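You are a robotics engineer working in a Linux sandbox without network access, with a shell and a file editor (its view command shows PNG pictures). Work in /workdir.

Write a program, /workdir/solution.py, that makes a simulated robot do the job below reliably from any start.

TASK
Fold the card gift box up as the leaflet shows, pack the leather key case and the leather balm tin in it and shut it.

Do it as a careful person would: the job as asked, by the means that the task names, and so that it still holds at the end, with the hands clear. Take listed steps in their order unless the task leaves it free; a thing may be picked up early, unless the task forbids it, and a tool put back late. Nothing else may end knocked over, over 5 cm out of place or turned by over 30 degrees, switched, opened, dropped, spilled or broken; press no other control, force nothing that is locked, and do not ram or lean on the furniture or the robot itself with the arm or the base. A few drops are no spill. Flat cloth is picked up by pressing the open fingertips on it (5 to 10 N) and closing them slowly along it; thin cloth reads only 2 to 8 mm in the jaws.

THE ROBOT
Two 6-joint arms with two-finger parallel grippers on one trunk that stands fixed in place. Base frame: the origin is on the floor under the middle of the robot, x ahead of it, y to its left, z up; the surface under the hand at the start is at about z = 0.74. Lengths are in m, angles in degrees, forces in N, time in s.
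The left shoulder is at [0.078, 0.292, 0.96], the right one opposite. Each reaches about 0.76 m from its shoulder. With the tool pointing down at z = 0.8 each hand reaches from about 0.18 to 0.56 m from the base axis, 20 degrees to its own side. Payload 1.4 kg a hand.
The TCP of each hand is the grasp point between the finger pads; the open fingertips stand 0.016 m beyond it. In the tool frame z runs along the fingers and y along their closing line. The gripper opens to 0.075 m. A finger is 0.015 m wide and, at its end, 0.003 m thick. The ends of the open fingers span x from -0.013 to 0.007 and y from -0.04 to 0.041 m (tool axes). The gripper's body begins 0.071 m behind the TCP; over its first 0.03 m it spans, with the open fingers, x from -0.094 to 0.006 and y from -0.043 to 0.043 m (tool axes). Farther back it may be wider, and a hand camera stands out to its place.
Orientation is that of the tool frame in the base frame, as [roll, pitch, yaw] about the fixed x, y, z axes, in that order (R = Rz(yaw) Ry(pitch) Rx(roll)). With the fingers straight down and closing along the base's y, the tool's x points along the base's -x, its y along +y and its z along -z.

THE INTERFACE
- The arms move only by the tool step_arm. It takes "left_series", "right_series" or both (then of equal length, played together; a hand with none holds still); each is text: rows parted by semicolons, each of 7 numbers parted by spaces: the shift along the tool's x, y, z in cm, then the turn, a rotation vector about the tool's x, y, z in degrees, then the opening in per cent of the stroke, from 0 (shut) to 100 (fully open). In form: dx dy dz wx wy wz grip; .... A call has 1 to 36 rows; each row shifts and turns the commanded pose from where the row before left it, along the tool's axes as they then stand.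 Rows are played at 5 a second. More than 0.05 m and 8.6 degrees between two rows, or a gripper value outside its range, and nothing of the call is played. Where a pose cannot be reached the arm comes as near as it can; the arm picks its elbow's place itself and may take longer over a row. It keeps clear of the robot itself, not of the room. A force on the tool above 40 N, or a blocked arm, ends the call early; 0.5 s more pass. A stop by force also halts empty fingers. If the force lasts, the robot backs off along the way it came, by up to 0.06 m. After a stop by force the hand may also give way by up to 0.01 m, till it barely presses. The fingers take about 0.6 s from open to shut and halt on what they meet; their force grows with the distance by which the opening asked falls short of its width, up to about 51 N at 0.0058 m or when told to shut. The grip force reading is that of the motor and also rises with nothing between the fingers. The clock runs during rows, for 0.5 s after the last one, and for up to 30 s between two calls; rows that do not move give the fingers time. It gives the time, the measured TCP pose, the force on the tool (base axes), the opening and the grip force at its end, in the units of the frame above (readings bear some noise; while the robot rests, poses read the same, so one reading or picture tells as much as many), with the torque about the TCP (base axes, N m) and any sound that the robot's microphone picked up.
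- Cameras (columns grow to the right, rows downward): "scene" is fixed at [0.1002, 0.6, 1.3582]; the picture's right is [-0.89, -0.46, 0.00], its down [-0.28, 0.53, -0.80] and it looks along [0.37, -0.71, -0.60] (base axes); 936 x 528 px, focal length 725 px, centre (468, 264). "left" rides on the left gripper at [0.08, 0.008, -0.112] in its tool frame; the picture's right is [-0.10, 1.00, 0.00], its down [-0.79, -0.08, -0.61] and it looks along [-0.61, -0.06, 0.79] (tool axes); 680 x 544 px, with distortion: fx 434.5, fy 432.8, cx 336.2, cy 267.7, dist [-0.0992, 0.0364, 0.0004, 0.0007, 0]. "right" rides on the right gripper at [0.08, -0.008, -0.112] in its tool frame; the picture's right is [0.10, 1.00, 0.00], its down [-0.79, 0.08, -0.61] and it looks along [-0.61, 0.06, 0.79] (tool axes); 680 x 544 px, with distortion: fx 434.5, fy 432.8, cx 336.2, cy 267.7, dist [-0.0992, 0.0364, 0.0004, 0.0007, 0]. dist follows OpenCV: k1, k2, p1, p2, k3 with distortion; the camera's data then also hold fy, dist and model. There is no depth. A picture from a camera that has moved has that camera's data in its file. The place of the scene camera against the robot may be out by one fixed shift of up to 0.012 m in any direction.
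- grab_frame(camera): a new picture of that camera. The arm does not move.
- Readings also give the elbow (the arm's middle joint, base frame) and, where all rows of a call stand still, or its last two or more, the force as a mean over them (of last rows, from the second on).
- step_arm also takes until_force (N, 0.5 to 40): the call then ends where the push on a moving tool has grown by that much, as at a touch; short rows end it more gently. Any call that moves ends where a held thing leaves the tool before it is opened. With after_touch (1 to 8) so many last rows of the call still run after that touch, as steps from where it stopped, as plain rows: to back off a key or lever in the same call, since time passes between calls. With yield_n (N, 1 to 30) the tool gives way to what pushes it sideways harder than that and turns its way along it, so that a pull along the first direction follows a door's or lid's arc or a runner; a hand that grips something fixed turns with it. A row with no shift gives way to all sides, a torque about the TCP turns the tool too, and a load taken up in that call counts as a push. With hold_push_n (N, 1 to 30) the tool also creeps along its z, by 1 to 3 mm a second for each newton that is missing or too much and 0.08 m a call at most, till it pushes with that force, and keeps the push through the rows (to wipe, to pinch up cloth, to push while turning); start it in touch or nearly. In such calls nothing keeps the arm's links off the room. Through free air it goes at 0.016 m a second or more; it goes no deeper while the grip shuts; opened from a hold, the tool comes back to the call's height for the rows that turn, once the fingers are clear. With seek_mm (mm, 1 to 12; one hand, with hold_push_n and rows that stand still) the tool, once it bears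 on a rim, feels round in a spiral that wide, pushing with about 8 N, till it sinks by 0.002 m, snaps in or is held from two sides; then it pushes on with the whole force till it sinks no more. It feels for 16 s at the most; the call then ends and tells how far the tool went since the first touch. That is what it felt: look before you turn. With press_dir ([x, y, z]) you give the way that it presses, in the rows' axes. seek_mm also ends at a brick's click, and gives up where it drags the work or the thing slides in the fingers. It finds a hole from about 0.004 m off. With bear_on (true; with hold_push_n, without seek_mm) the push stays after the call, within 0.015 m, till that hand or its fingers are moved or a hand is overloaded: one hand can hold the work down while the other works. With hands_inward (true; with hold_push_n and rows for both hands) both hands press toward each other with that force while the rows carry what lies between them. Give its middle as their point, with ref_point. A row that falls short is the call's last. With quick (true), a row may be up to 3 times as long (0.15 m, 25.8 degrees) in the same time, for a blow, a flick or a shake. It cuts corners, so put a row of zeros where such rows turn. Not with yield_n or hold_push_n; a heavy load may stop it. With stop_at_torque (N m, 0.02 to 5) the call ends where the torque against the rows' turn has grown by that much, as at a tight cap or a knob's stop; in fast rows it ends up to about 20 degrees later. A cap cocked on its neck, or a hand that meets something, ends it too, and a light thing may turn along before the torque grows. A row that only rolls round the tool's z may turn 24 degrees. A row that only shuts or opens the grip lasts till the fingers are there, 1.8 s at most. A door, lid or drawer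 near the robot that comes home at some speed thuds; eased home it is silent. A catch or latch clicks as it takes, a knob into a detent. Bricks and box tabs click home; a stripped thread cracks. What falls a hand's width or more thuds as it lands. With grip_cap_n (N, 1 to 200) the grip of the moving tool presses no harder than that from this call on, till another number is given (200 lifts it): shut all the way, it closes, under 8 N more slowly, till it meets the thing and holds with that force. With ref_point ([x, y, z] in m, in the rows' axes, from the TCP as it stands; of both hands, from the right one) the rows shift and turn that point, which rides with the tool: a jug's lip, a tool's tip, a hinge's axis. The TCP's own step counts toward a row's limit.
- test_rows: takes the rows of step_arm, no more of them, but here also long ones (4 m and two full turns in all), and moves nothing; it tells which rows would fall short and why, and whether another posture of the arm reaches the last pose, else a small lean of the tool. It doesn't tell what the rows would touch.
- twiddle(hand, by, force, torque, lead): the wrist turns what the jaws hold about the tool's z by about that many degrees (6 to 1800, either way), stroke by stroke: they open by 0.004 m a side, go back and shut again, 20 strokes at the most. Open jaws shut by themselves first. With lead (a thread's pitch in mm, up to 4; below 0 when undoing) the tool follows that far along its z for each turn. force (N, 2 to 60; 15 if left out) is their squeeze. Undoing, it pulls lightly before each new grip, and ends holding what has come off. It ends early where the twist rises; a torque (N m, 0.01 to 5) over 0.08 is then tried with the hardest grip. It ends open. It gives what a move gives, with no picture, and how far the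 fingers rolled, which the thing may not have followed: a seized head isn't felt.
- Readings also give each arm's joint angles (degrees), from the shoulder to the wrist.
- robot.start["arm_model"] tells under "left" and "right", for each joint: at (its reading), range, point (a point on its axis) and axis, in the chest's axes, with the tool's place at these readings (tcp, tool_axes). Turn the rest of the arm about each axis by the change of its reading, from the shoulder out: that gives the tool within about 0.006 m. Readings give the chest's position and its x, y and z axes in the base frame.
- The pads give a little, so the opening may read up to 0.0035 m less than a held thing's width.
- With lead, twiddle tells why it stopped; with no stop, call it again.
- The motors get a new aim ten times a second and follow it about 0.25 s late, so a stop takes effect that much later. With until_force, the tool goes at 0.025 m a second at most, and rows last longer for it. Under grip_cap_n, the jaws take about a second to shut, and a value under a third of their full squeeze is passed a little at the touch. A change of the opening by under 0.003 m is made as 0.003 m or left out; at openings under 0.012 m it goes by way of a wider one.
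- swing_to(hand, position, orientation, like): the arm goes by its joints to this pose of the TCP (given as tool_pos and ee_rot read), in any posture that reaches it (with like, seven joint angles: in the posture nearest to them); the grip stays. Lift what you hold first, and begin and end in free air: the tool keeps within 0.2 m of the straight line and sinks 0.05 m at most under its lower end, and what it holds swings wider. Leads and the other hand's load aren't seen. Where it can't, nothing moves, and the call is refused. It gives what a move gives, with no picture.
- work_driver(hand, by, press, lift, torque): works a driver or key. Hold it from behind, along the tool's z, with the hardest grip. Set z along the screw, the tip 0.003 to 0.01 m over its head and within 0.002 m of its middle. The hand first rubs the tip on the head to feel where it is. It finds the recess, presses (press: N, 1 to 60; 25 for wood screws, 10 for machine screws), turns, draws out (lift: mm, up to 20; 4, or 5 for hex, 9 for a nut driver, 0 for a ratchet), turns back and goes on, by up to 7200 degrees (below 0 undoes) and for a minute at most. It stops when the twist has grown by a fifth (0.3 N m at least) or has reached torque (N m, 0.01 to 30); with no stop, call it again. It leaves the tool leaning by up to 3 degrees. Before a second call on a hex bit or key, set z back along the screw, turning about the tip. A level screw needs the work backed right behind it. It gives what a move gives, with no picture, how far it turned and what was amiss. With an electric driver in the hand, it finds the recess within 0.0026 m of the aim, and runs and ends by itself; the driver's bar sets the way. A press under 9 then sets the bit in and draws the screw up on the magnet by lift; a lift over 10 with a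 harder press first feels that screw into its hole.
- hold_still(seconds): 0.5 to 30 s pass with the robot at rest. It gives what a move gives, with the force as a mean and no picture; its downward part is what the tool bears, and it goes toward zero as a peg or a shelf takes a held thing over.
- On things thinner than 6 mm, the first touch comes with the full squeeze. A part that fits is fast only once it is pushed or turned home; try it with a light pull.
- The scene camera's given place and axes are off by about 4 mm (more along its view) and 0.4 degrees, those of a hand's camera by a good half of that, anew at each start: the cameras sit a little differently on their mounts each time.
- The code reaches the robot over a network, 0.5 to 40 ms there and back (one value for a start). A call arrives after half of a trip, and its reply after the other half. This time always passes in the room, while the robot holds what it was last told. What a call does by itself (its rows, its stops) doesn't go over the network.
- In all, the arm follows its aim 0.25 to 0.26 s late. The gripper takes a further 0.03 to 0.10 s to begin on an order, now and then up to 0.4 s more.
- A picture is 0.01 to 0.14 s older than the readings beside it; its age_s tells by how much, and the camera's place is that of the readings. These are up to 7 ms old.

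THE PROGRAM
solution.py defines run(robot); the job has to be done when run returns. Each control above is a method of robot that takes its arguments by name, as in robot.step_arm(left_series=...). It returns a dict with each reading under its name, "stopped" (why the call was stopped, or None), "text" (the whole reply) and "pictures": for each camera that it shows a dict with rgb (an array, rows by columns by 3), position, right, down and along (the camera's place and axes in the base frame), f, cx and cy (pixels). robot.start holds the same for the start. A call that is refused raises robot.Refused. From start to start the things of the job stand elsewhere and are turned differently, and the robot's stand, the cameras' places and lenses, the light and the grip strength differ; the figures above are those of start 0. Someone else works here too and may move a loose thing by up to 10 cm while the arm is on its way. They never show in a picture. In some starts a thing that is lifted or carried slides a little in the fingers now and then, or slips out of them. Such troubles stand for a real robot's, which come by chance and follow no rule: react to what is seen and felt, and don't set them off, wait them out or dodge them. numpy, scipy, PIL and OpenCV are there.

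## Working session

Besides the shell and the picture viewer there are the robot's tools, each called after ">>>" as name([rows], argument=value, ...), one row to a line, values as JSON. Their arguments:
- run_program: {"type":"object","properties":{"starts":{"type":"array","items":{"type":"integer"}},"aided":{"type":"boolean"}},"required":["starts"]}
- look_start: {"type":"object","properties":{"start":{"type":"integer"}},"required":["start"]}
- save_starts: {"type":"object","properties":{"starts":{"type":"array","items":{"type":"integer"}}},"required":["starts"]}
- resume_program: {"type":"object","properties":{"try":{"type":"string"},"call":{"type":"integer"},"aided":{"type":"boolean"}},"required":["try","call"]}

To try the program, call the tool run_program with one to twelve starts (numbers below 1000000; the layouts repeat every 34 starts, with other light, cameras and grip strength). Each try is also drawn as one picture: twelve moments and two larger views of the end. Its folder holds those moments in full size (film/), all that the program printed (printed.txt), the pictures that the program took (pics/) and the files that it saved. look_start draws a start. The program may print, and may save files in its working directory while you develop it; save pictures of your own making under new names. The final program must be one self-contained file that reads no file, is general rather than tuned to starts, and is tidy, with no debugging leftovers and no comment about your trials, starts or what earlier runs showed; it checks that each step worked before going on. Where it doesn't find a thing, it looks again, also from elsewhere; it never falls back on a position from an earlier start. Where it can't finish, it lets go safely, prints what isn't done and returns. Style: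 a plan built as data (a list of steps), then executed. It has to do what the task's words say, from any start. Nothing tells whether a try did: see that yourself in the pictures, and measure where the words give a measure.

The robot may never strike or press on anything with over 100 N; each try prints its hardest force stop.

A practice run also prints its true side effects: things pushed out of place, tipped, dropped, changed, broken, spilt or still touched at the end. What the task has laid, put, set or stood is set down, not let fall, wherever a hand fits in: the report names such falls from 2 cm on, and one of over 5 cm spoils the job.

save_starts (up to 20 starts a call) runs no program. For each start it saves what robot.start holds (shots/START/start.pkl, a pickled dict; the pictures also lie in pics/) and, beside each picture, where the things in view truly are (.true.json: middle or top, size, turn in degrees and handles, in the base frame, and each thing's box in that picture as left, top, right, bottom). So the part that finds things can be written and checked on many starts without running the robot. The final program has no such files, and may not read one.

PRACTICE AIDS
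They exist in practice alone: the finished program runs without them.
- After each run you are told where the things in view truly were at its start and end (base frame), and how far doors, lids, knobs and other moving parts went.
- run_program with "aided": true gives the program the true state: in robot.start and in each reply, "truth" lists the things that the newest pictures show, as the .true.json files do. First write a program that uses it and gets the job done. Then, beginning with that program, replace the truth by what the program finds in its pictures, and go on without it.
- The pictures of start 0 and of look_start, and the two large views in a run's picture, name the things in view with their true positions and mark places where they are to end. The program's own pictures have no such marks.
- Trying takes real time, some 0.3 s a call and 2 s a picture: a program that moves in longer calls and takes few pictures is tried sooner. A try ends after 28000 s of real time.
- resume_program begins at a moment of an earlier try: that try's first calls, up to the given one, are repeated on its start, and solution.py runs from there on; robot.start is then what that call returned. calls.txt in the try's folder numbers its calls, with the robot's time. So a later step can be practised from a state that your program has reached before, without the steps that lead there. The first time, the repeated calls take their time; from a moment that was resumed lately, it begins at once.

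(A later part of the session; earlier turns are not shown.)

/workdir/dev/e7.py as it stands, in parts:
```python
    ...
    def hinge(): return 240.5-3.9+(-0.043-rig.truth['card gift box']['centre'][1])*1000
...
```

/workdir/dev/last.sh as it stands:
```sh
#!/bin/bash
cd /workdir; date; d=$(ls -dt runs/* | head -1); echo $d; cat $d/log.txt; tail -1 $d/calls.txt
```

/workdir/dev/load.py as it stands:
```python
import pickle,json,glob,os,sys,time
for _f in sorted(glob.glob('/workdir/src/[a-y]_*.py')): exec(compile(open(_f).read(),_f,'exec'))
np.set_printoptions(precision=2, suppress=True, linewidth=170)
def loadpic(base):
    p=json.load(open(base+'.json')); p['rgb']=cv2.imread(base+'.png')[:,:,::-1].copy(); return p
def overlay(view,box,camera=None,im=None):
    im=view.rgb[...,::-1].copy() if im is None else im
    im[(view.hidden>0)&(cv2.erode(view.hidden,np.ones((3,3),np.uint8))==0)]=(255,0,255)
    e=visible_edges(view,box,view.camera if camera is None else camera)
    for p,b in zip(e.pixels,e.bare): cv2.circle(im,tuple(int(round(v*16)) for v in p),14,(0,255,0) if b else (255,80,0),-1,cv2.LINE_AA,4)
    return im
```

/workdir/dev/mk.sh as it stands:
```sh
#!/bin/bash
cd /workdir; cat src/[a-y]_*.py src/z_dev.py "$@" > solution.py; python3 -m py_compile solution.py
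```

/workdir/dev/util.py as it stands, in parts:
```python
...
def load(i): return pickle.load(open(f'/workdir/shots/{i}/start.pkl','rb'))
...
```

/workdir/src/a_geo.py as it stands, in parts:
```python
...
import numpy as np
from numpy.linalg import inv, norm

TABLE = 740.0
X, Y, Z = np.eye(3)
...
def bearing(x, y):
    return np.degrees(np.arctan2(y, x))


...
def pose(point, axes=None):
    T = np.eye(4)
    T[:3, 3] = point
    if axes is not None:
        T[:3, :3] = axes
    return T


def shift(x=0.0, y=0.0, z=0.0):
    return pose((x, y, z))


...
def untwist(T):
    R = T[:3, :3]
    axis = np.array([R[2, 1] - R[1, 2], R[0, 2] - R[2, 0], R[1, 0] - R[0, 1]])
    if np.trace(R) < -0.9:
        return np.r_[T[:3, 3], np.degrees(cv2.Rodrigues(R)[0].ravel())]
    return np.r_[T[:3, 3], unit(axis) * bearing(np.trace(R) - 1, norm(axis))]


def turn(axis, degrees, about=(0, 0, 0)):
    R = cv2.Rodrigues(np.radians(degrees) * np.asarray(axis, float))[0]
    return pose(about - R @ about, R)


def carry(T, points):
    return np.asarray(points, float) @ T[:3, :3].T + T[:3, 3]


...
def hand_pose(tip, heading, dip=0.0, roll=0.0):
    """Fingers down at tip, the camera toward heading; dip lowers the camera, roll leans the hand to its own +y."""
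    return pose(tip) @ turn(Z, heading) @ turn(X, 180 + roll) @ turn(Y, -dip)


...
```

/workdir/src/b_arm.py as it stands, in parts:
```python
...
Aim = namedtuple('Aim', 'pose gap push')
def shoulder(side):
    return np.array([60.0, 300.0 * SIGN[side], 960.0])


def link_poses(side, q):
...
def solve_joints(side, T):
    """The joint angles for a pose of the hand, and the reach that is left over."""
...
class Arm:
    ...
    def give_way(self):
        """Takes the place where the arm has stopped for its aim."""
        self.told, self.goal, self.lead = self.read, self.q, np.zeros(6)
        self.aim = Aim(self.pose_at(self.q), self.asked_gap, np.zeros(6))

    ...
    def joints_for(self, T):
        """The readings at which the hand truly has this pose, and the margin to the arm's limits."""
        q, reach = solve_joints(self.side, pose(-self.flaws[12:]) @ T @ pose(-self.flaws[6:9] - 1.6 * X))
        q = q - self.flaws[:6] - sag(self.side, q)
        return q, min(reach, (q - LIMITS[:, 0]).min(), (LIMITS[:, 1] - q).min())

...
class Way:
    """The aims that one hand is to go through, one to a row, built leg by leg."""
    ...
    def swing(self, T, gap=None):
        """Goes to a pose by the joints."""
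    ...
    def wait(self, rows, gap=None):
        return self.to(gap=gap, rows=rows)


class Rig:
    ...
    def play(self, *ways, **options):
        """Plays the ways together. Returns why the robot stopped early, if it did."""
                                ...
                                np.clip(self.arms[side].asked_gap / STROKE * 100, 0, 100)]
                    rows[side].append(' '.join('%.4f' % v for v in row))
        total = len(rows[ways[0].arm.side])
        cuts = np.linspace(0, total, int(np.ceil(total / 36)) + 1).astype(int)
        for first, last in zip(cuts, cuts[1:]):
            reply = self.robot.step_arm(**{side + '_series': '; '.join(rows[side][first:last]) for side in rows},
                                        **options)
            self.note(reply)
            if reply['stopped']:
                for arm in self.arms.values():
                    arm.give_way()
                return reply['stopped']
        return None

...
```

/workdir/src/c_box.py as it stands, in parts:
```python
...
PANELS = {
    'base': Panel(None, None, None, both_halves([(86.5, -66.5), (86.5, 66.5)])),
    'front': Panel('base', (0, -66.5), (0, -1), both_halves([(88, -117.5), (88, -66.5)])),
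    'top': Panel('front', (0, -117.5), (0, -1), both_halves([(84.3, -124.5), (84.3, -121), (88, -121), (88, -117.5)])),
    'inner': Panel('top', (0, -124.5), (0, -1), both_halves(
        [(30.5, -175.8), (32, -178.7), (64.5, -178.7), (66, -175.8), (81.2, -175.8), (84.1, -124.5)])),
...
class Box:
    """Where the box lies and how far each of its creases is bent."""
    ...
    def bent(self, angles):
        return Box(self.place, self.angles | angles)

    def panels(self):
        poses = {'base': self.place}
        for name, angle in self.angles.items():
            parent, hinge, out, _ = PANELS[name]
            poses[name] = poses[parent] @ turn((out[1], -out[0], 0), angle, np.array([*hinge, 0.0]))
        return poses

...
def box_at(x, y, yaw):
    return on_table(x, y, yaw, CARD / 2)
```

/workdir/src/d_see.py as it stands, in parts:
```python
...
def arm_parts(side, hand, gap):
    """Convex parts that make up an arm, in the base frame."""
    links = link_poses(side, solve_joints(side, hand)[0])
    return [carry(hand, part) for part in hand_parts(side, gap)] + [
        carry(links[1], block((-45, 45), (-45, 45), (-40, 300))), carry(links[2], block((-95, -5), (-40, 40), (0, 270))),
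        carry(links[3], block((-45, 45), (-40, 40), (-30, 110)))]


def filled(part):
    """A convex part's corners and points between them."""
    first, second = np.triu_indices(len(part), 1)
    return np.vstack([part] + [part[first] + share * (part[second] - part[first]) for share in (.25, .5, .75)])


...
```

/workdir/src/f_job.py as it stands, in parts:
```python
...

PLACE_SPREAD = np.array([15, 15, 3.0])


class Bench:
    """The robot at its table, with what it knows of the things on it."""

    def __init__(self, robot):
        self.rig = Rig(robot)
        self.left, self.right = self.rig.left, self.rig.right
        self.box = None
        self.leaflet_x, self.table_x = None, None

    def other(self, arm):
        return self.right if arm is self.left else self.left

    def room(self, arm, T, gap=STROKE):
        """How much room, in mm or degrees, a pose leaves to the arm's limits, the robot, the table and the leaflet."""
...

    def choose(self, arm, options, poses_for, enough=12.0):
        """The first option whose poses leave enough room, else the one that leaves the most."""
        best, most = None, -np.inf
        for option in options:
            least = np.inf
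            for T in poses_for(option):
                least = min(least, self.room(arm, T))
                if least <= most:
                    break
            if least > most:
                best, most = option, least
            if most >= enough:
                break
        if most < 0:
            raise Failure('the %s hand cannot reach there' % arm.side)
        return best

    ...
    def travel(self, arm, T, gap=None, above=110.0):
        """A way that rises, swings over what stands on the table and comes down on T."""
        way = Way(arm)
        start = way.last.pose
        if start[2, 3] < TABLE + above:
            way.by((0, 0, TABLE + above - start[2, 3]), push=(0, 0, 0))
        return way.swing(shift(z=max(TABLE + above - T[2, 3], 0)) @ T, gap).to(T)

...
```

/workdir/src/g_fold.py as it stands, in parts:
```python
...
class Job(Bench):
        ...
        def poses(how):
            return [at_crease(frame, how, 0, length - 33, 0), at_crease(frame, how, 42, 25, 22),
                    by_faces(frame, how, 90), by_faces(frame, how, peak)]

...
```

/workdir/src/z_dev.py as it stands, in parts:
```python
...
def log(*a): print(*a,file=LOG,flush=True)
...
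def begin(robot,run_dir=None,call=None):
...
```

View /workdir/runs/019_start9/film.png

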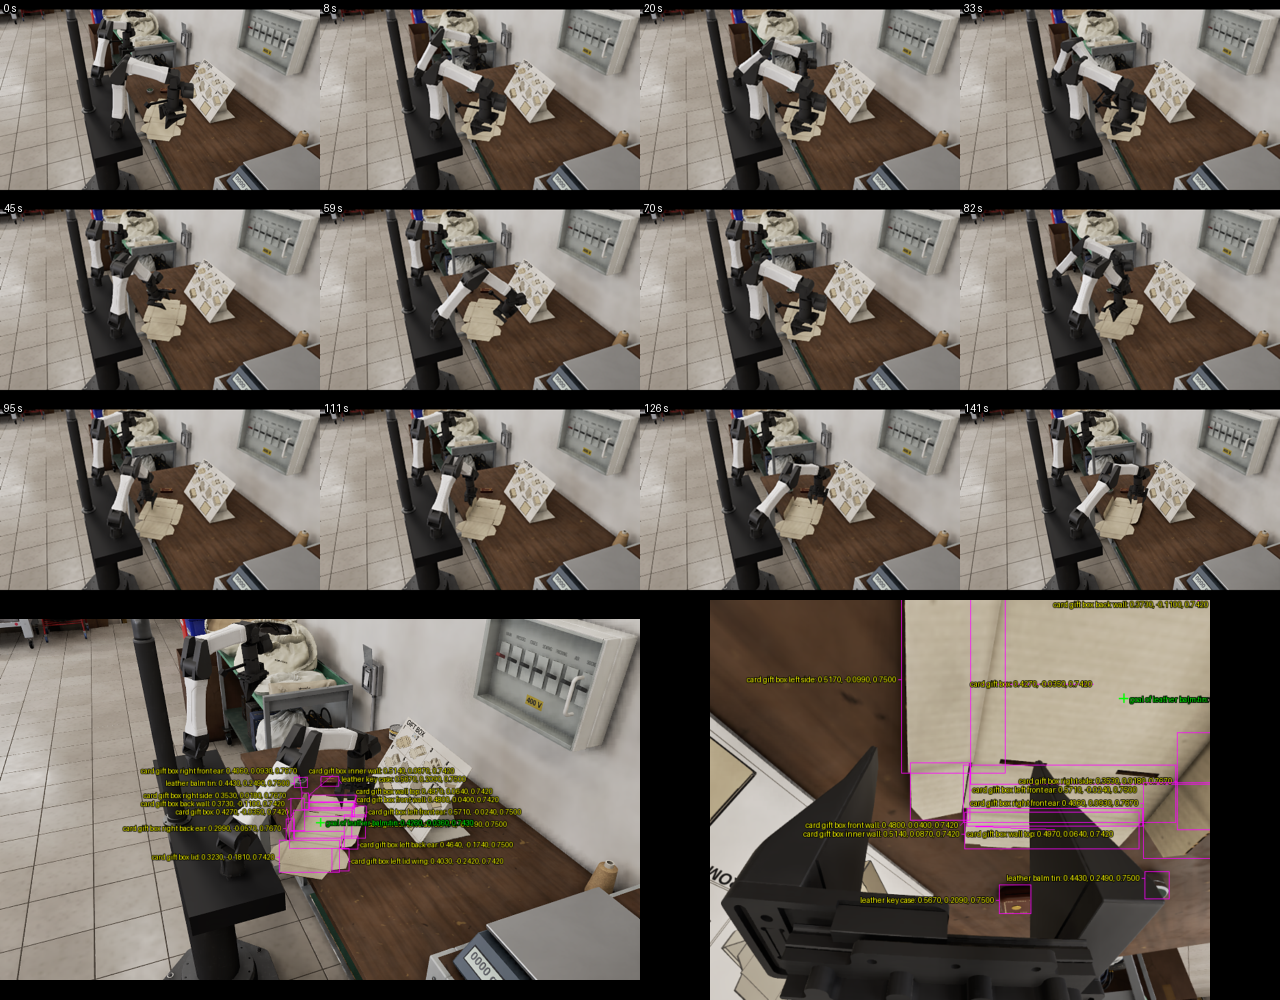

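```bash
cd /workdir; cat > /tmp/t4.py <<'E'
import sys;sys.path.insert(0,'/workdir/dev')
from load import *
from scipy.spatial import cKDTree
class R: start=pickle.load(open('/workdir/shots/9/start.pkl','rb'))
j=Job(R);j.box=Box(box_at(448,-58,148));j.leaflet_x=648
d=pickle.load(open('runs/019_start9/state_37.pkl','rb'))
for s,a in d['arms'].items(): j.rig.arms[s].__dict__.update(a,aim=Aim(*a['aim']))
wl=j.travel(j.left,hand_pose(carry(j.box.place,(0,-40,10)),142,12),0);wr=j.travel(j.right,hand_pose(carry(j.box.place,(0,160,10)),-156,0),0)
print(len(wl.aims),len(wr.aims))
for i in range(14,len(wl.aims)):
    A=wl.aims[i].pose;B=wr.aims[min(i,len(wr.aims)-1)].pose
    A=link_poses('left',j.left.joints_for(A)[0])[-1];B=link_poses('right',j.right.joints_for(B)[0])[-1]
    PA=[filled(p) for p in arm_parts('left',A,0)];PB=[filled(p) for p in arm_parts('right',B,0)]
    D=np.array([[cKDTree(a).query(b)[0].min() for b in PB] for a in PA]);print(i+1,A[:3,3],B[:3,3],D.min().round(),np.unravel_index(D.argmin(),D.shape))
E
python3 /tmp/t4.py; grep -n "" runs/019_start9/calls.txt | sed -n 36,44p
```

```text
19 13
15 [471.26 -42.25 857.26] [ 366.   -191.33  751.25] 45.0 (np.int64(2), np.int64(8))
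16 [471.22 -42.22 832.62] [ 366.   -191.33  751.25] 44.0 (np.int64(2), np.int64(8))
17 [471.21 -42.21 808.02] [ 366.   -191.33  751.25] 43.0 (np.int64(2), np.int64(8))
18 [471.23 -42.23 783.44] [ 366.   -191.33  751.25] 40.0 (np.int64(2), np.int64(2))
19 [471.26 -42.25 758.86] [ 366.   -191.33  751.25] 39.0 (np.int64(2), np.int64(2))
36:36 66.5 s grab_frame
37:37 70.4 s step_arm
38:38 75.3 s step_arm
39:39 76.2 s step_arm
40:40 77.2 s step_arm
41:41 78.1 s step_arm
42:42 82.3 s step_arm
43:43 86.7 s step_arm
44:44 89.6 s step_arm
```

```bash
cd /workdir; cat > dev/x2.py <<'E'
import re
def experiment(robot):
    j=begin(robot,'019_start9',37);L,R=j.left,j.right;j.leaflet_x=2000;rng=np.random.default_rng(0);out=[]
    def row(A,B,g):
        D=inv(A@shift(z=-15))@B@shift(z=-15);return ' '.join('%.4f'%v for v in np.r_[untwist(D)*[.1,.1,.1,1,1,1],g])
    while len(out)<260:
        c=np.array([rng.uniform(350,450),rng.uniform(-100,100),800]);d=turn(Z,rng.uniform(-40,40))[:3,:3]@Y
        h=lambda a,p:hand_pose(p,bearing(*(shoulder(a.side)-p)[:2])+rng.uniform(-110,110),rng.uniform(-25,35),rng.uniform(-30,30))
        A=h(L,c+d*170+Z*rng.uniform(0,60));B=h(R,c-d*170+Z*rng.uniform(0,60))
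        PA=[pose(-d*5*k)@A for k in range(30)];PB=[pose(d*5*k)@B for k in range(30)]
        if min(j.room(a,P[k]) for a,P in((L,PA),(R,PB)) for k in(0,29))<15: continue
        g=rng.choice([0,100],2);ser={}
        for a,P,gg in((L,PA,g[0]),(R,PB,g[1])):
            q0,q1=solve_joints(a.side,a.told)[0],solve_joints(a.side,P[0])[0]
            S=[a.told]+[link_poses(a.side,q0+(q1-q0)*k/6)[-1] for k in range(1,6)]+P
            ser[a.side+'_series']='; '.join(row(u,v,gg) for u,v in zip(S,S[1:]))
        t=robot.test_rows(**ser)['text'];out.append((PA,PB,g,t))
        if len(out)<4: log(t)
    pickle.dump(out,open('probe.pkl','wb'))
E
dev/mk.sh dev/x2.py
```

```text
(no output)
```

>>> resume_program(try="019_start9", call=37, aided=true)

```text
start 9: the program ran to its end; ended at 83 s after 260 calls; force stops 0; side effects: none; picture: runs/020_start9/film.png
truly, at the start (base frame, m): card gift box middle [0.448, -0.058, 0.741], turned 148.0 degrees; leather key case middle [0.567, 0.209, 0.75], turned -21.0 degrees; card gift box inside top [0.447, -0.059, 0.743], turned 148.0 degrees; leather balm tin middle [0.443, 0.249, 0.75], turned -82.0 degrees; card gift box lid flap middle [0.311, -0.28, 0.741], turned to 0.0 degrees (shut 90.0, open 0.0); card gift box left lid wing middle [0.438, -0.266, 0.741], turned to 0.0 degrees (shut 90.0, open 0.0); card gift box lid middle [0.354, -0.21, 0.741], turned to -0.0 degrees (shut 90.0, open 0.0); card gift box right lid wing middle [0.267, -0.16, 0.741], turned to 0.0 degrees (shut 90.0, open 0.0); card gift box back wall middle [0.4, -0.136, 0.741], turned to -0.0 degrees (shut 90.0, open 0.0); card gift box left back ear middle [0.495, -0.195, 0.741], turned to 0.0 degrees (shut 90.0, open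 0.0); card gift box right back ear middle [0.305, -0.077, 0.741], turned to 0.0 degrees (shut 90.0, open 0.0)
truly, at the end (base frame, m): card gift box middle [0.448, -0.058, 0.741], turned 148.0 degrees; leather key case middle [0.567, 0.209, 0.75], turned -21.0 degrees; leather balm tin middle [0.443, 0.249, 0.75], turned -82.0 degrees; card gift box lid flap middle [0.311, -0.28, 0.741], turned to 0.0 degrees (shut 90.0, open 0.0); card gift box lid middle [0.354, -0.21, 0.741], turned to -0.0 degrees (shut 90.0, open 0.0); card gift box left lid wing middle [0.438, -0.266, 0.741], turned to 0.0 degrees (shut 90.0, open 0.0); card gift box right lid wing middle [0.267, -0.16, 0.741], turned to 0.0 degrees (shut 90.0, open 0.0); card gift box back wall middle [0.4, -0.136, 0.741], turned to -0.0 degrees (shut 90.0, open 0.0); card gift box left back ear middle [0.495, -0.195, 0.741], turned to 0.0 degrees (shut 90.0, open 0.0); card gift box right back ear middle [0.305, -0.077, 0.741], turned to 0.0 degrees (shut 90.0, open 0.0)
truly, parts that move: card gift box lid flap turns from 90 (shut) to 0 (open) degrees: 0 at the start, 0 to 0 on the way, 0 at the end; card gift box left lid wing turns from 90 (shut) to 0 (open) degrees: 0 at the start, 0 to 0 on the way, 0 at the end; card gift box lid turns from 90 (shut) to 0 (open) degrees: -0 at the start, -0 to -0 on the way, -0 at the end; card gift box right lid wing turns from 90 (shut) to 0 (open) degrees: 0 at the start, 0 to 0 on the way, 0 at the end; card gift box back wall turns from 90 (shut) to 0 (open) degrees: -0 at the start, -0 to -0 on the way, -0 at the end; card gift box left back ear turns from 90 (shut) to 0 (open) degrees: 0 at the start, 0 to 0 on the way, 0 at the end; card gift box right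 back ear turns from 90 (shut) to 0 (open) degrees: 0 at the start, 0 to 0 on the way, 0 at the end; card gift box right front ear turns from 90 (shut) to 0 (open) degrees: -0 at the start, -0 to -0 on the way, -0 at the end
```

```bash
/workdir/dev/last.sh | cut -c1-900
```

```text
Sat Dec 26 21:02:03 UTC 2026
runs/020_start9
every row is in reach
every row is in reach
every row is in reach
297 82.7 s test_rows
```

```bash
cd /workdir; python3 - <<'E'
import pickle,collections
O=pickle.load(open('runs/020_start9/probe.pkl','rb'))
c=collections.Counter(o[3][:60] for o in O)
for k,v in c.most_common(6): print(v,k)
print([o[3] for o in O if 'short' in o[3]][:2])
E
```

```text
206 every row is in reach
7 left hand would fall short: row 32 (row 32: the arm would me
4 left hand would fall short: row 27 (row 27: the arm would me
4 left hand would fall short: row 22 (row 22: the arm would me
3 left hand would fall short: row 21 (row 21: the arm would me
3 left hand would fall short: row 20 (row 20: the arm would me
['right hand would fall short: row 22 (row 22: the arm would meet the other arm; short by 0.005 m and 0.0 degrees; another posture of the arm reaches the last pose)', 'right hand would fall short: row 24 (row 24: the arm would meet the other arm; short by 0.005 m and 0.0 degrees; another posture of the arm reaches the last pose)']
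```

```bash
cd /workdir; cat > /tmp/t5.py <<'E'
import sys;sys.path.insert(0,'/workdir/dev')
from load import *
import re
from scipy.spatial import cKDTree
O=pickle.load(open('runs/020_start9/probe.pkl','rb'))
def dist(A,B,g):
    PA=[filled(p) for p in arm_parts('left',A,g[0]*.75)];PB=[filled(p) for p in arm_parts('right',B,g[1]*.75)]
    T=[cKDTree(a) for a in PA];D=np.array([[t.query(b)[0].min() for b in PB] for t in T]);return int(D.min()),tuple(int(v) for v in np.unravel_index(D.argmin(),D.shape))
ok=[]
for PA,PB,g,t in O[:110]:
    m=re.search(r'(\w+) hand would fall short: row (\d+)',t)
    if m: k=int(m[2])-6;print(m[1],k,g,dist(PA[k],PB[k],g),t.count('would fall'))
    else: ok.append(dist(PA[29],PB[29],g)[0])
print(sorted(ok))
E
python3 /tmp/t5.py
```

```text
right 16 [  0 100] (11, (2, 0)) 1
right 18 [100   0] (5, (7, 8)) 1
left 15 [100 100] (27, (8, 8)) 1
left 23 [100   0] (1, (0, 2)) 1
left 14 [0 0] (14, (8, 3)) 1
left 21 [100   0] (20, (1, 2)) 1
right 23 [0 0] (3, (1, 1)) 1
right 24 [100 100] (0, (2, 0)) 1
right 19 [0 0] (4, (2, 2)) 1
left 22 [100 100] (5, (1, 2)) 1
right 22 [0 0] (17, (8, 2)) 1
right 16 [100 100] (9, (1, 0)) 1
right 27 [100 100] (0, (1, 0)) 1
right 19 [100 100] (1, (1, 0)) 1
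left 13 [  0 100] (25, (8, 3)) 1
right 27 [0 0] (1, (2, 1)) 1
right 21 [100   0] (1, (1, 5)) 1
left 16 [100   0] (24, (2, 2)) 1
left 21 [100   0] (2, (3, 5)) 1
left 15 [100   0] (1, (0, 2)) 1
left 24 [0 0] (1, (5, 2)) 1
left 28 [0 0] (5, (2, 8)) 1
[0, 0, 0, 0, 0, 0, 0, 0, 0, 0, 0, 0, 0, 0, 0, 0, 0, 0, 0, 0, 0, 0, 0, 0, 0, 0, 0, 0, 0, 0, 0, 0, 0, 0, 0, 0, 0, 0, 0, 0, 0, 0, 0, 0, 1, 1, 1, 1, 1, 1, 1, 1, 1, 1, 1, 1, 1, 1, 1, 1, 1, 1, 1, 1, 1, 1, 1, 1, 1, 2, 2, 2, 2, 2, 2, 2, 2, 3, 4, 4, 4, 5, 5, 6, 6, 8, 10, 19]
```

```bash
cd /workdir; cat > dev/x2.py <<'E'
import re
def experiment(robot):
    j=begin(robot,'019_start9',37);L,R=j.left,j.right;j.leaflet_x=620;rng=np.random.default_rng(0);out=[]
    def row(A,B,g):
        D=inv(A@shift(z=-15))@B@shift(z=-15);return ' '.join('%.4f'%v for v in np.r_[untwist(D)*[.1,.1,.1,1,1,1],g])
    h=lambda a,p:hand_pose(p,bearing(*(shoulder(a.side)-p)[:2])+rng.uniform(-110,110),rng.uniform(-25,35),rng.uniform(-30,30))
    for n in range(14):
        while 1:
            c=np.array([rng.uniform(350,430),rng.uniform(-80,20),830]);B=h(R,c)
            if j.room(R,B)>20: break
        g=[0,100*(n%2)];j.rig.play(Way(R).swing(B,g[1]*.75).wait(3));B=R.read;k=0
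        while k<20:
            d=turn(Z,rng.uniform(-50,50))[:3,:3]@Y;A=h(L,c+d*300+Z*rng.uniform(-30,60));g[0]=rng.choice([0,100])
            PA=[pose(-d*9*k)@A for k in range(30)]
            if min(L.joints_for(PA[k])[1] for k in(0,15,29))<8 or j.room(L,PA[0])<15: continue
            q0,q1=solve_joints('left',L.told)[0],solve_joints('left',A)[0]
            S=[L.told]+[link_poses('left',q0+(q1-q0)*k/6)[-1] for k in range(1,6)]+PA
            t=robot.test_rows(left_series='; '.join(row(u,v,g[0]) for u,v in zip(S,S[1:])))['text'];out.append((PA,B,list(g),t));k+=1
    pickle.dump(out,open('probe.pkl','wb'))
E
dev/mk.sh dev/x2.py; cat > /tmp/t5.py <<'E'
import sys;sys.path.insert(0,'/workdir/dev')
from load import *
import re,collections
from scipy.spatial import cKDTree
O=pickle.load(open('runs/021_start9/probe.pkl','rb'))
def dist(A,B,g):
    PA=[filled(p) for p in arm_parts('left',A,75)];PB=[filled(p) for p in arm_parts('right',B,g[1]*.75)]
    T=[cKDTree(a) for a in PA];D=np.array([[t.query(b)[0].min() for b in PB] for t in T]);return int(D.min()),tuple(sorted(max(int(v),1) for v in np.unravel_index(D.argmin(),D.shape)))
ok=[];R=collections.defaultdict(list)
for PA,B,g,t in O:
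    m=re.search(r'(\w+) hand would fall short: row (\d+).*other arm',t)
    if m:
        k=int(m[2])-6
        if k>0: d,p=dist(PA[k],B,g);R[p].append(d)
    else: ok.append(dist(PA[29],B,g)[0])
print(sorted(ok))
for p in sorted(R): print(p,sorted(R[p]))
E
```

```text
(no output)
```

>>> resume_program(try="019_start9", call=37)

```text
start 9: the program ran to its end; ended at 131 s after 294 calls; force stops 0; side effects: none; picture: runs/021_start9/film.png
truly, at the start (base frame, m): card gift box middle [0.448, -0.058, 0.741], turned 148.0 degrees; leather key case middle [0.567, 0.209, 0.75], turned -21.0 degrees; card gift box inside top [0.447, -0.059, 0.743], turned 148.0 degrees; leather balm tin middle [0.443, 0.249, 0.75], turned -82.0 degrees; card gift box lid flap middle [0.311, -0.28, 0.741], turned to 0.0 degrees (shut 90.0, open 0.0); card gift box left lid wing middle [0.438, -0.266, 0.741], turned to 0.0 degrees (shut 90.0, open 0.0); card gift box lid middle [0.354, -0.21, 0.741], turned to -0.0 degrees (shut 90.0, open 0.0); card gift box right lid wing middle [0.267, -0.16, 0.741], turned to 0.0 degrees (shut 90.0, open 0.0); card gift box back wall middle [0.4, -0.136, 0.741], turned to -0.0 degrees (shut 90.0, open 0.0); card gift box left back ear middle [0.495, -0.195, 0.741], turned to 0.0 degrees (shut 90.0, open 0.0); card gift box right back ear middle [0.305, -0.077, 0.741], turned to 0.0 degrees (shut 90.0, open 0.0)
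truly, at the end (base frame, m): card gift box middle [0.448, -0.058, 0.741], turned 148.0 degrees; leather key case middle [0.567, 0.209, 0.75], turned -21.0 degrees; card gift box inside top [0.447, -0.059, 0.743], turned 148.0 degrees; leather balm tin middle [0.443, 0.249, 0.75], turned -82.0 degrees; card gift box right side middle [0.353, 0.001, 0.741], turned to -0.0 degrees (shut 90.0, open 0.0); card gift box right front ear middle [0.402, 0.08, 0.741], turned to -0.0 degrees (shut 90.0, open 0.0); card gift box front wall middle [0.497, 0.021, 0.741], turned to -0.0 degrees (shut 90.0, open 0.0); card gift box right back ear middle [0.305, -0.077, 0.741], turned to 0.0 degrees (shut 90.0, open 0.0); card gift box wall top middle [0.512, 0.045, 0.741], turned to -0.0 degrees (shut 90.0, open 0.0); card gift box back wall middle [0.4, -0.136, 0.741], turned to -0.0 degrees (shut 90.0, open 0.0); card gift box inner wall middle [0.527, 0.069, 0.741], turned to -0.0 degrees (shut 90.0, open 0.0); card gift box left side middle [0.544, -0.117, 0.741], turned to -0.0 degrees (shut 90.0, open 0.0); card gift box right lid wing middle [0.267, -0.16, 0.741], turned to 0.0 degrees (shut 90.0, open 0.0); card gift box left front ear middle [0.592, -0.038, 0.741], turned to -0.0 degrees (shut 90.0, open 0.0); card gift box lid middle [0.354, -0.21, 0.741], turned to -0.0 degrees (shut 90.0, open 0.0); card gift box left back ear middle [0.495, -0.195, 0.741], turned to 0.0 degrees (shut 90.0, open 0.0)
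truly, parts that move: card gift box lid flap turns from 90 (shut) to 0 (open) degrees: 0 at the start, 0 to 0 on the way, 0 at the end; card gift box left lid wing turns from 90 (shut) to 0 (open) degrees: 0 at the start, 0 to 0 on the way, 0 at the end; card gift box lid turns from 90 (shut) to 0 (open) degrees: -0 at the start, -0 to -0 on the way, -0 at the end; card gift box right lid wing turns from 90 (shut) to 0 (open) degrees: 0 at the start, 0 to 0 on the way, 0 at the end; card gift box back wall turns from 90 (shut) to 0 (open) degrees: -0 at the start, -0 to -0 on the way, -0 at the end; card gift box left back ear turns from 90 (shut) to 0 (open) degrees: 0 at the start, 0 to 0 on the way, 0 at the end; card gift box right back ear turns from 90 (shut) to 0 (open) degrees: 0 at the start, 0 to 0 on the way, 0 at the end; card gift box right side turns from 90 (shut) to 0 (open) degrees: -0 at the start, -0 to -0 on the way, -0 at the end
```

```bash
cd /workdir; dev/last.sh | cut -c1-300; python3 /tmp/t5.py
```

```text
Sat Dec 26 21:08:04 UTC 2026
runs/021_start9
331 130.7 s test_rows
[0, 0, 0, 0, 0, 0, 0, 0, 0, 0, 0, 0, 0, 0, 0, 0, 0, 0, 0, 0, 0, 0, 1, 1, 1, 1, 1, 1, 1, 1, 1, 1, 1, 1, 1, 1, 1, 1, 1, 1, 1, 2, 2, 2, 2, 2, 3]
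(1, 1) [0, 0, 0, 0, 0, 0, 0, 0, 0, 0, 0, 0, 0, 0, 0, 0, 0, 0, 0, 0, 0, 0, 0, 0, 0, 0, 0, 0, 0, 1, 1, 1, 1, 1, 1, 1, 1, 1, 1, 1, 1, 1, 1, 1, 1, 1, 1, 1, 2, 2, 2, 2, 2, 2, 2, 2, 2, 3, 3, 3, 6, 8, 12, 14, 17, 22]
(1, 2) [0, 0, 0, 0, 0, 1, 1, 1, 1, 1, 1, 1, 1, 1, 1, 1, 2, 2, 2, 2, 2, 2, 2, 3, 3, 3, 4, 4, 5, 5, 5, 6, 6, 8, 9, 10, 11, 12, 17, 17, 20, 27, 27, 28, 31]
(1, 3) [0, 1, 1, 1, 1, 2]
(1, 4) [0, 1, 3]
(1, 5) [0, 0, 1, 1, 2, 3, 4, 9]
(1, 8) [2, 4, 4, 5, 9, 10, 11, 12, 13, 21, 26, 26, 41]
(2, 2) [0, 1, 1, 1, 3, 4, 5, 8, 14, 15]
(2, 4) [1]
(2, 5) [1, 1, 2, 2, 4, 9, 10, 11, 12, 33]
(2, 8) [3, 3, 3, 4, 4, 5, 5, 6, 7, 7, 7, 7, 8, 8, 8, 8, 9, 9, 13, 14, 16, 21, 24, 26, 27]
(3, 4) [0]
(3, 5) [1, 1, 1, 3, 4]
(3, 8) [13, 16]
(4, 5) [0, 0, 1, 1, 2, 2]
(4, 8) [2, 2, 4]
(5, 5) [10]
(5, 8) [0, 1, 1, 2, 3, 3, 4, 11, 36]
(7, 7) [5]
(7, 8) [19, 20, 20]
(8, 8) [6, 8, 9, 12, 16, 16, 17, 18, 20, 22, 22, 22, 23, 27]
```

```bash
cd /workdir; cat > /tmp/t6.py <<'E'
import sys;sys.path.insert(0,'/workdir/dev')
from load import *
import re,collections
from scipy.optimize import least_squares
O=pickle.load(open('runs/021_start9/probe.pkl','rb'))
def skel(side,T):
    L=link_poses(side,solve_joints(side,T)[0]);P=[L[2][:3,3],L[3][:3,3],L[4][:3,3],carry(T,(-44,0,-116)),carry(T,(-44,0,-86)),carry(T,(0,0,-15))]
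    return [np.linspace(a,b,12) for a,b in zip(P,P[1:])]+[np.linspace(carry(T,(0,0,-135)),carry(T,(85,0,-130)),12)]
def D(A,B): return np.array([[norm(a[:,None]-b,axis=2).min() for b in skel('right',B)] for a in skel('left',A)])
F=[];K=[];txt=collections.Counter()
for PA,B,g,t in O:
    txt[re.sub(r'[\d.]+','#',t)[:110]]+=1
    m=re.search(r'(\w+) hand would fall short: row (\d+) \(row \d+: the arm would meet the other arm',t)
    if m:
        k=int(m[2])-6
        if k>0: F.append(D(PA[k],B));K.append(D(PA[k-1],B))
    elif 'every' in t: K+=[D(PA[k],B) for k in range(10,30,3)]
F,K=np.array(F),np.array(K);print(txt.most_common(5));print('least passed');print(K.min(0).round());print(np.percentile(K,3,axis=0).round())
def res(r):
    R=r[:,None]+r;return np.r_[(F-R).min((1,2))+4,np.minimum((K-R).min((1,2)),0)]
s=least_squares(res,np.array([45,50,40,20,5,0.]),loss='soft_l1');print(s.x,np.percentile(res(s.x)[:len(F)],[0,5,25,50,75,95,100]))
E
python3 /tmp/t6.py
```

```text
[('every row is in reach', 43), ('left hand would fall short: row #, #, #, #, #, #, #, #, #, #, #, #, #, #, #, # (row #: the arm would meet the ', 16), ('left hand would fall short: row #, # (row #: the arm would meet the other arm; short by # m and # degrees; no ', 15), ('left hand would fall short: row #, #, #, #, #, #, #, #, #, # (row #: the arm would meet the other arm; short b', 15), ('left hand would fall short: row #, #, #, #, #, # (row #: the arm would meet the other arm; short by # m and # ', 14)]
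least passed
[[126. 141. 142. 155. 162. 145.]
 [126. 125. 102.  99.  99.  95.]
 [143. 109.  76.  56.  56.  63.]
 [162. 109.  71.  52.  45.  57.]
 [174. 111.  71.  50.  41.  51.]
 [ 75.  37.  33.  34.  41.   4.]]
[[167. 163. 170. 181. 187. 169.]
 [161. 146. 131. 134. 137. 124.]
 [166. 132. 102.  96.  95.  99.]
 [177. 132.  97.  82.  82.  88.]
 [190. 135.  90.  73.  49.  84.]
 [125.  73.  59.  64.  67.  27.]]
[45.   34.08 37.96 11.81  5.    0.06] [-3.88 -3.76 -3.27 10.63 13.66 18.89 20.2 ]
```

```bash
cd /workdir; sed -i "s/row (\\\\d+) \\\\(row \\\\d+: the arm would meet the other arm/row (\\\\d+).*other arm/" /tmp/t6.py; grep -n "re.search" /tmp/t6.py; python3 /tmp/t6.py | tail -15
```

```text
13:    m=re.search(r'(\w+) hand would fall short: row (\d+).*other arm',t)
[('every row is in reach', 43), ('left hand would fall short: row #, #, #, #, #, #, #, #, #, #, #, #, #, #, #, # (row #: the arm would meet the ', 16), ('left hand would fall short: row #, # (row #: the arm would meet the other arm; short by # m and # degrees; no ', 15), ('left hand would fall short: row #, #, #, #, #, #, #, #, #, # (row #: the arm would meet the other arm; short b', 15), ('left hand would fall short: row #, #, #, #, #, # (row #: the arm would meet the other arm; short by # m and # ', 14)]
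least passed
[[ 79.  79. 122. 144. 159. 103.]
 [ 89.  89. 102.  99.  99.  55.]
 [ 97.  94.  76.  56.  56.  26.]
 [132.  98.  68.  52.  45.  23.]
 [137.  98.  58.  44.  39.  18.]
 [ 66.  37.  33.  33.  35.   4.]]
[[127. 128. 145. 165. 178. 154.]
 [127. 125. 119. 122. 127. 107.]
 [137. 118.  98.  92.  92.  81.]
 [158. 118.  91.  80.  77.  77.]
 [174. 121.  83.  70.  50.  67.]
 [112.  60.  47.  53.  60.  30.]]
[ 23.7   65.35  43.03  14.78  21.64 -16.11] [-42.29 -11.61  -2.98   2.57  10.    31.17  67.31]
```

```bash
cd /workdir; python3 - <<'E'
s=open('src/a_geo.py').read()
s=s.replace("from numpy.linalg import inv, norm\n","from numpy.linalg import inv, norm\nfrom scipy.spatial import cKDTree\n")
open('src/a_geo.py','w').write(s)
s=open('src/b_arm.py').read()
s=s.replace("""            if reply['stopped']:
                for arm in self.arms.values():
                    arm.give_way()
                return reply['stopped']
""","""            stopped = reply['stopped'] or ('out of reach' if 'out of reach' in reply['text'] else None)
            if stopped:
                for arm in self.arms.values():
                    arm.give_way()
                return stopped
""")
open('src/b_arm.py','w').write(s)
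s=open('src/f_job.py').read()
s=s.replace("""PLACE_SPREAD = np.array([15, 15, 3.0])

""","""PLACE_SPREAD = np.array([15, 15, 3.0])


def between_arms(left, right):
    \"\"\"How much room is left between the arms, with the hands at these poses.\"\"\"
    clouds = []
    for side, T in (('left', left), ('right', right)):
        parts = arm_parts(side, T, 20)
        clouds.append([np.vstack(parts[:2]), np.vstack([filled(part) for part in parts[2:6]]),
                       np.vstack([filled(part) for part in parts[6:]])])
    needed = ((15, 20, 40), (20, 25, 45), (40, 45, 45))
    return min(cKDTree(ours).query(theirs)[0].min() - needed[i][k]
               for i, ours in enumerate(clouds[0]) for k, theirs in enumerate(clouds[1]))

""")
s=s.replace("""    def choose(self, arm, options, poses_for, enough=12.0):
        \"\"\"The first option whose poses leave enough room, else the one that leaves the most.\"\"\"
""","""    def choose(self, arm, options, poses_for, beside=(), enough=12.0):
        \"\"\"The first option whose poses leave enough room, else the one that leaves the most.

        beside lists poses that the other hand takes meanwhile.
        \"\"\"
""")
s=s.replace("""                least = min(least, self.room(arm, T))
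                if least <= most:
""","""                least = min(least, self.room(arm, T))
                for U in beside:
                    if least > most:
                        least = min(least, between_arms(*((T, U) if arm is self.left else (U, T))))
                if least <= most:
""")
open('src/f_job.py','w').write(s)
E
cat > /tmp/t7.py <<'E'
import sys;sys.path.insert(0,'/workdir/dev')
from load import *
class R: start=pickle.load(open('/workdir/shots/9/start.pkl','rb'))
j=Job(R)
def ear_pose(box,name,angle,how):
    flip,dip=how;s=1 if name[-1]=='+' else -1;out=np.array([0,PANELS[name].out[1],0.])
    T=box.bent({name:angle}).panels()[name];tip=carry(T,np.array([s*118,PANELS[name].hinge[1],0])+40*out)
    x=T[:3,:3]@out*flip;z=T[:3,:3]@(-s*X)
    return pose(tip,np.array([x,np.cross(z,x),z]).T)@turn(Y,-dip)
def best(box,name,arm):
    return max((min(j.room(arm,ear_pose(box,name,a,(f,d)),10) for a in(0,40,75,110,150)),f,d) for f in(1,-1) for d in(-20,-10,0,10,20,30))
for yaw in(150,165,180,195):
  for x,xl in((370,550),(420,680)):
    j.leaflet_x=xl;print('yaw',yaw,'x',x,end=': ')
    for y in(-80,-20,40,100):
        box=Box(box_at(x,y,yaw),{'side+':86,'side-':86})
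        print('y%d'%y,*['%3.0f'%max(best(box,n,a)[0] for a in((j.left,) if n[0]=='f' else (j.right,))) for n in('front ear+','front ear-','back ear+','back ear-')],end=' | ')
    print()
E
python3 /tmp/t7.py
```

```text
yaw 150 x 370: y-80  48 -36 -39  31 | y-20  65  -8 -34  16 | y40  86  34 -29  -1 | y100  95  41 -25  -8 | 
yaw 150 x 420: y-80  56 -80 -30  34 | y-20  72 -51 -42  18 | y40  89 -24 -36   2 | y100 100  -1 -32  -7 | 
yaw 165 x 370: y-80  16 -22  -4  50 | y-20  36  38 -21  35 | y40  60  54 -33  22 | y100  76  57 -43  10 | 
yaw 165 x 420: y-80  16 -55  -0  54 | y-20  43 -12 -15  40 | y40  60  13 -29  20 | y100  75  35 -37 -22 | 
yaw 180 x 370: y-80 -16  -1  48  68 | y-20  -1  45  17  55 | y40  27  59  -5  39 | y100  49  72 -18 -13 | 
yaw 180 x 420: y-80 -10 -41  38  52 | y-20  -1  -6  23  28 | y40  29  39  -4 -17 | y100  47  59 -16 -52 | 
yaw 195 x 370: y-80 -39  14  75  57 | y-20 -30  26  52  51 | y40 -16  40  29  14 | y100   6  56  10 -36 | 
yaw 195 x 420: y-80 -34 -11  68  30 | y-20 -22  32  55   5 | y40 -10  45  37 -26 | y100  11  59  11 -70 | 
```

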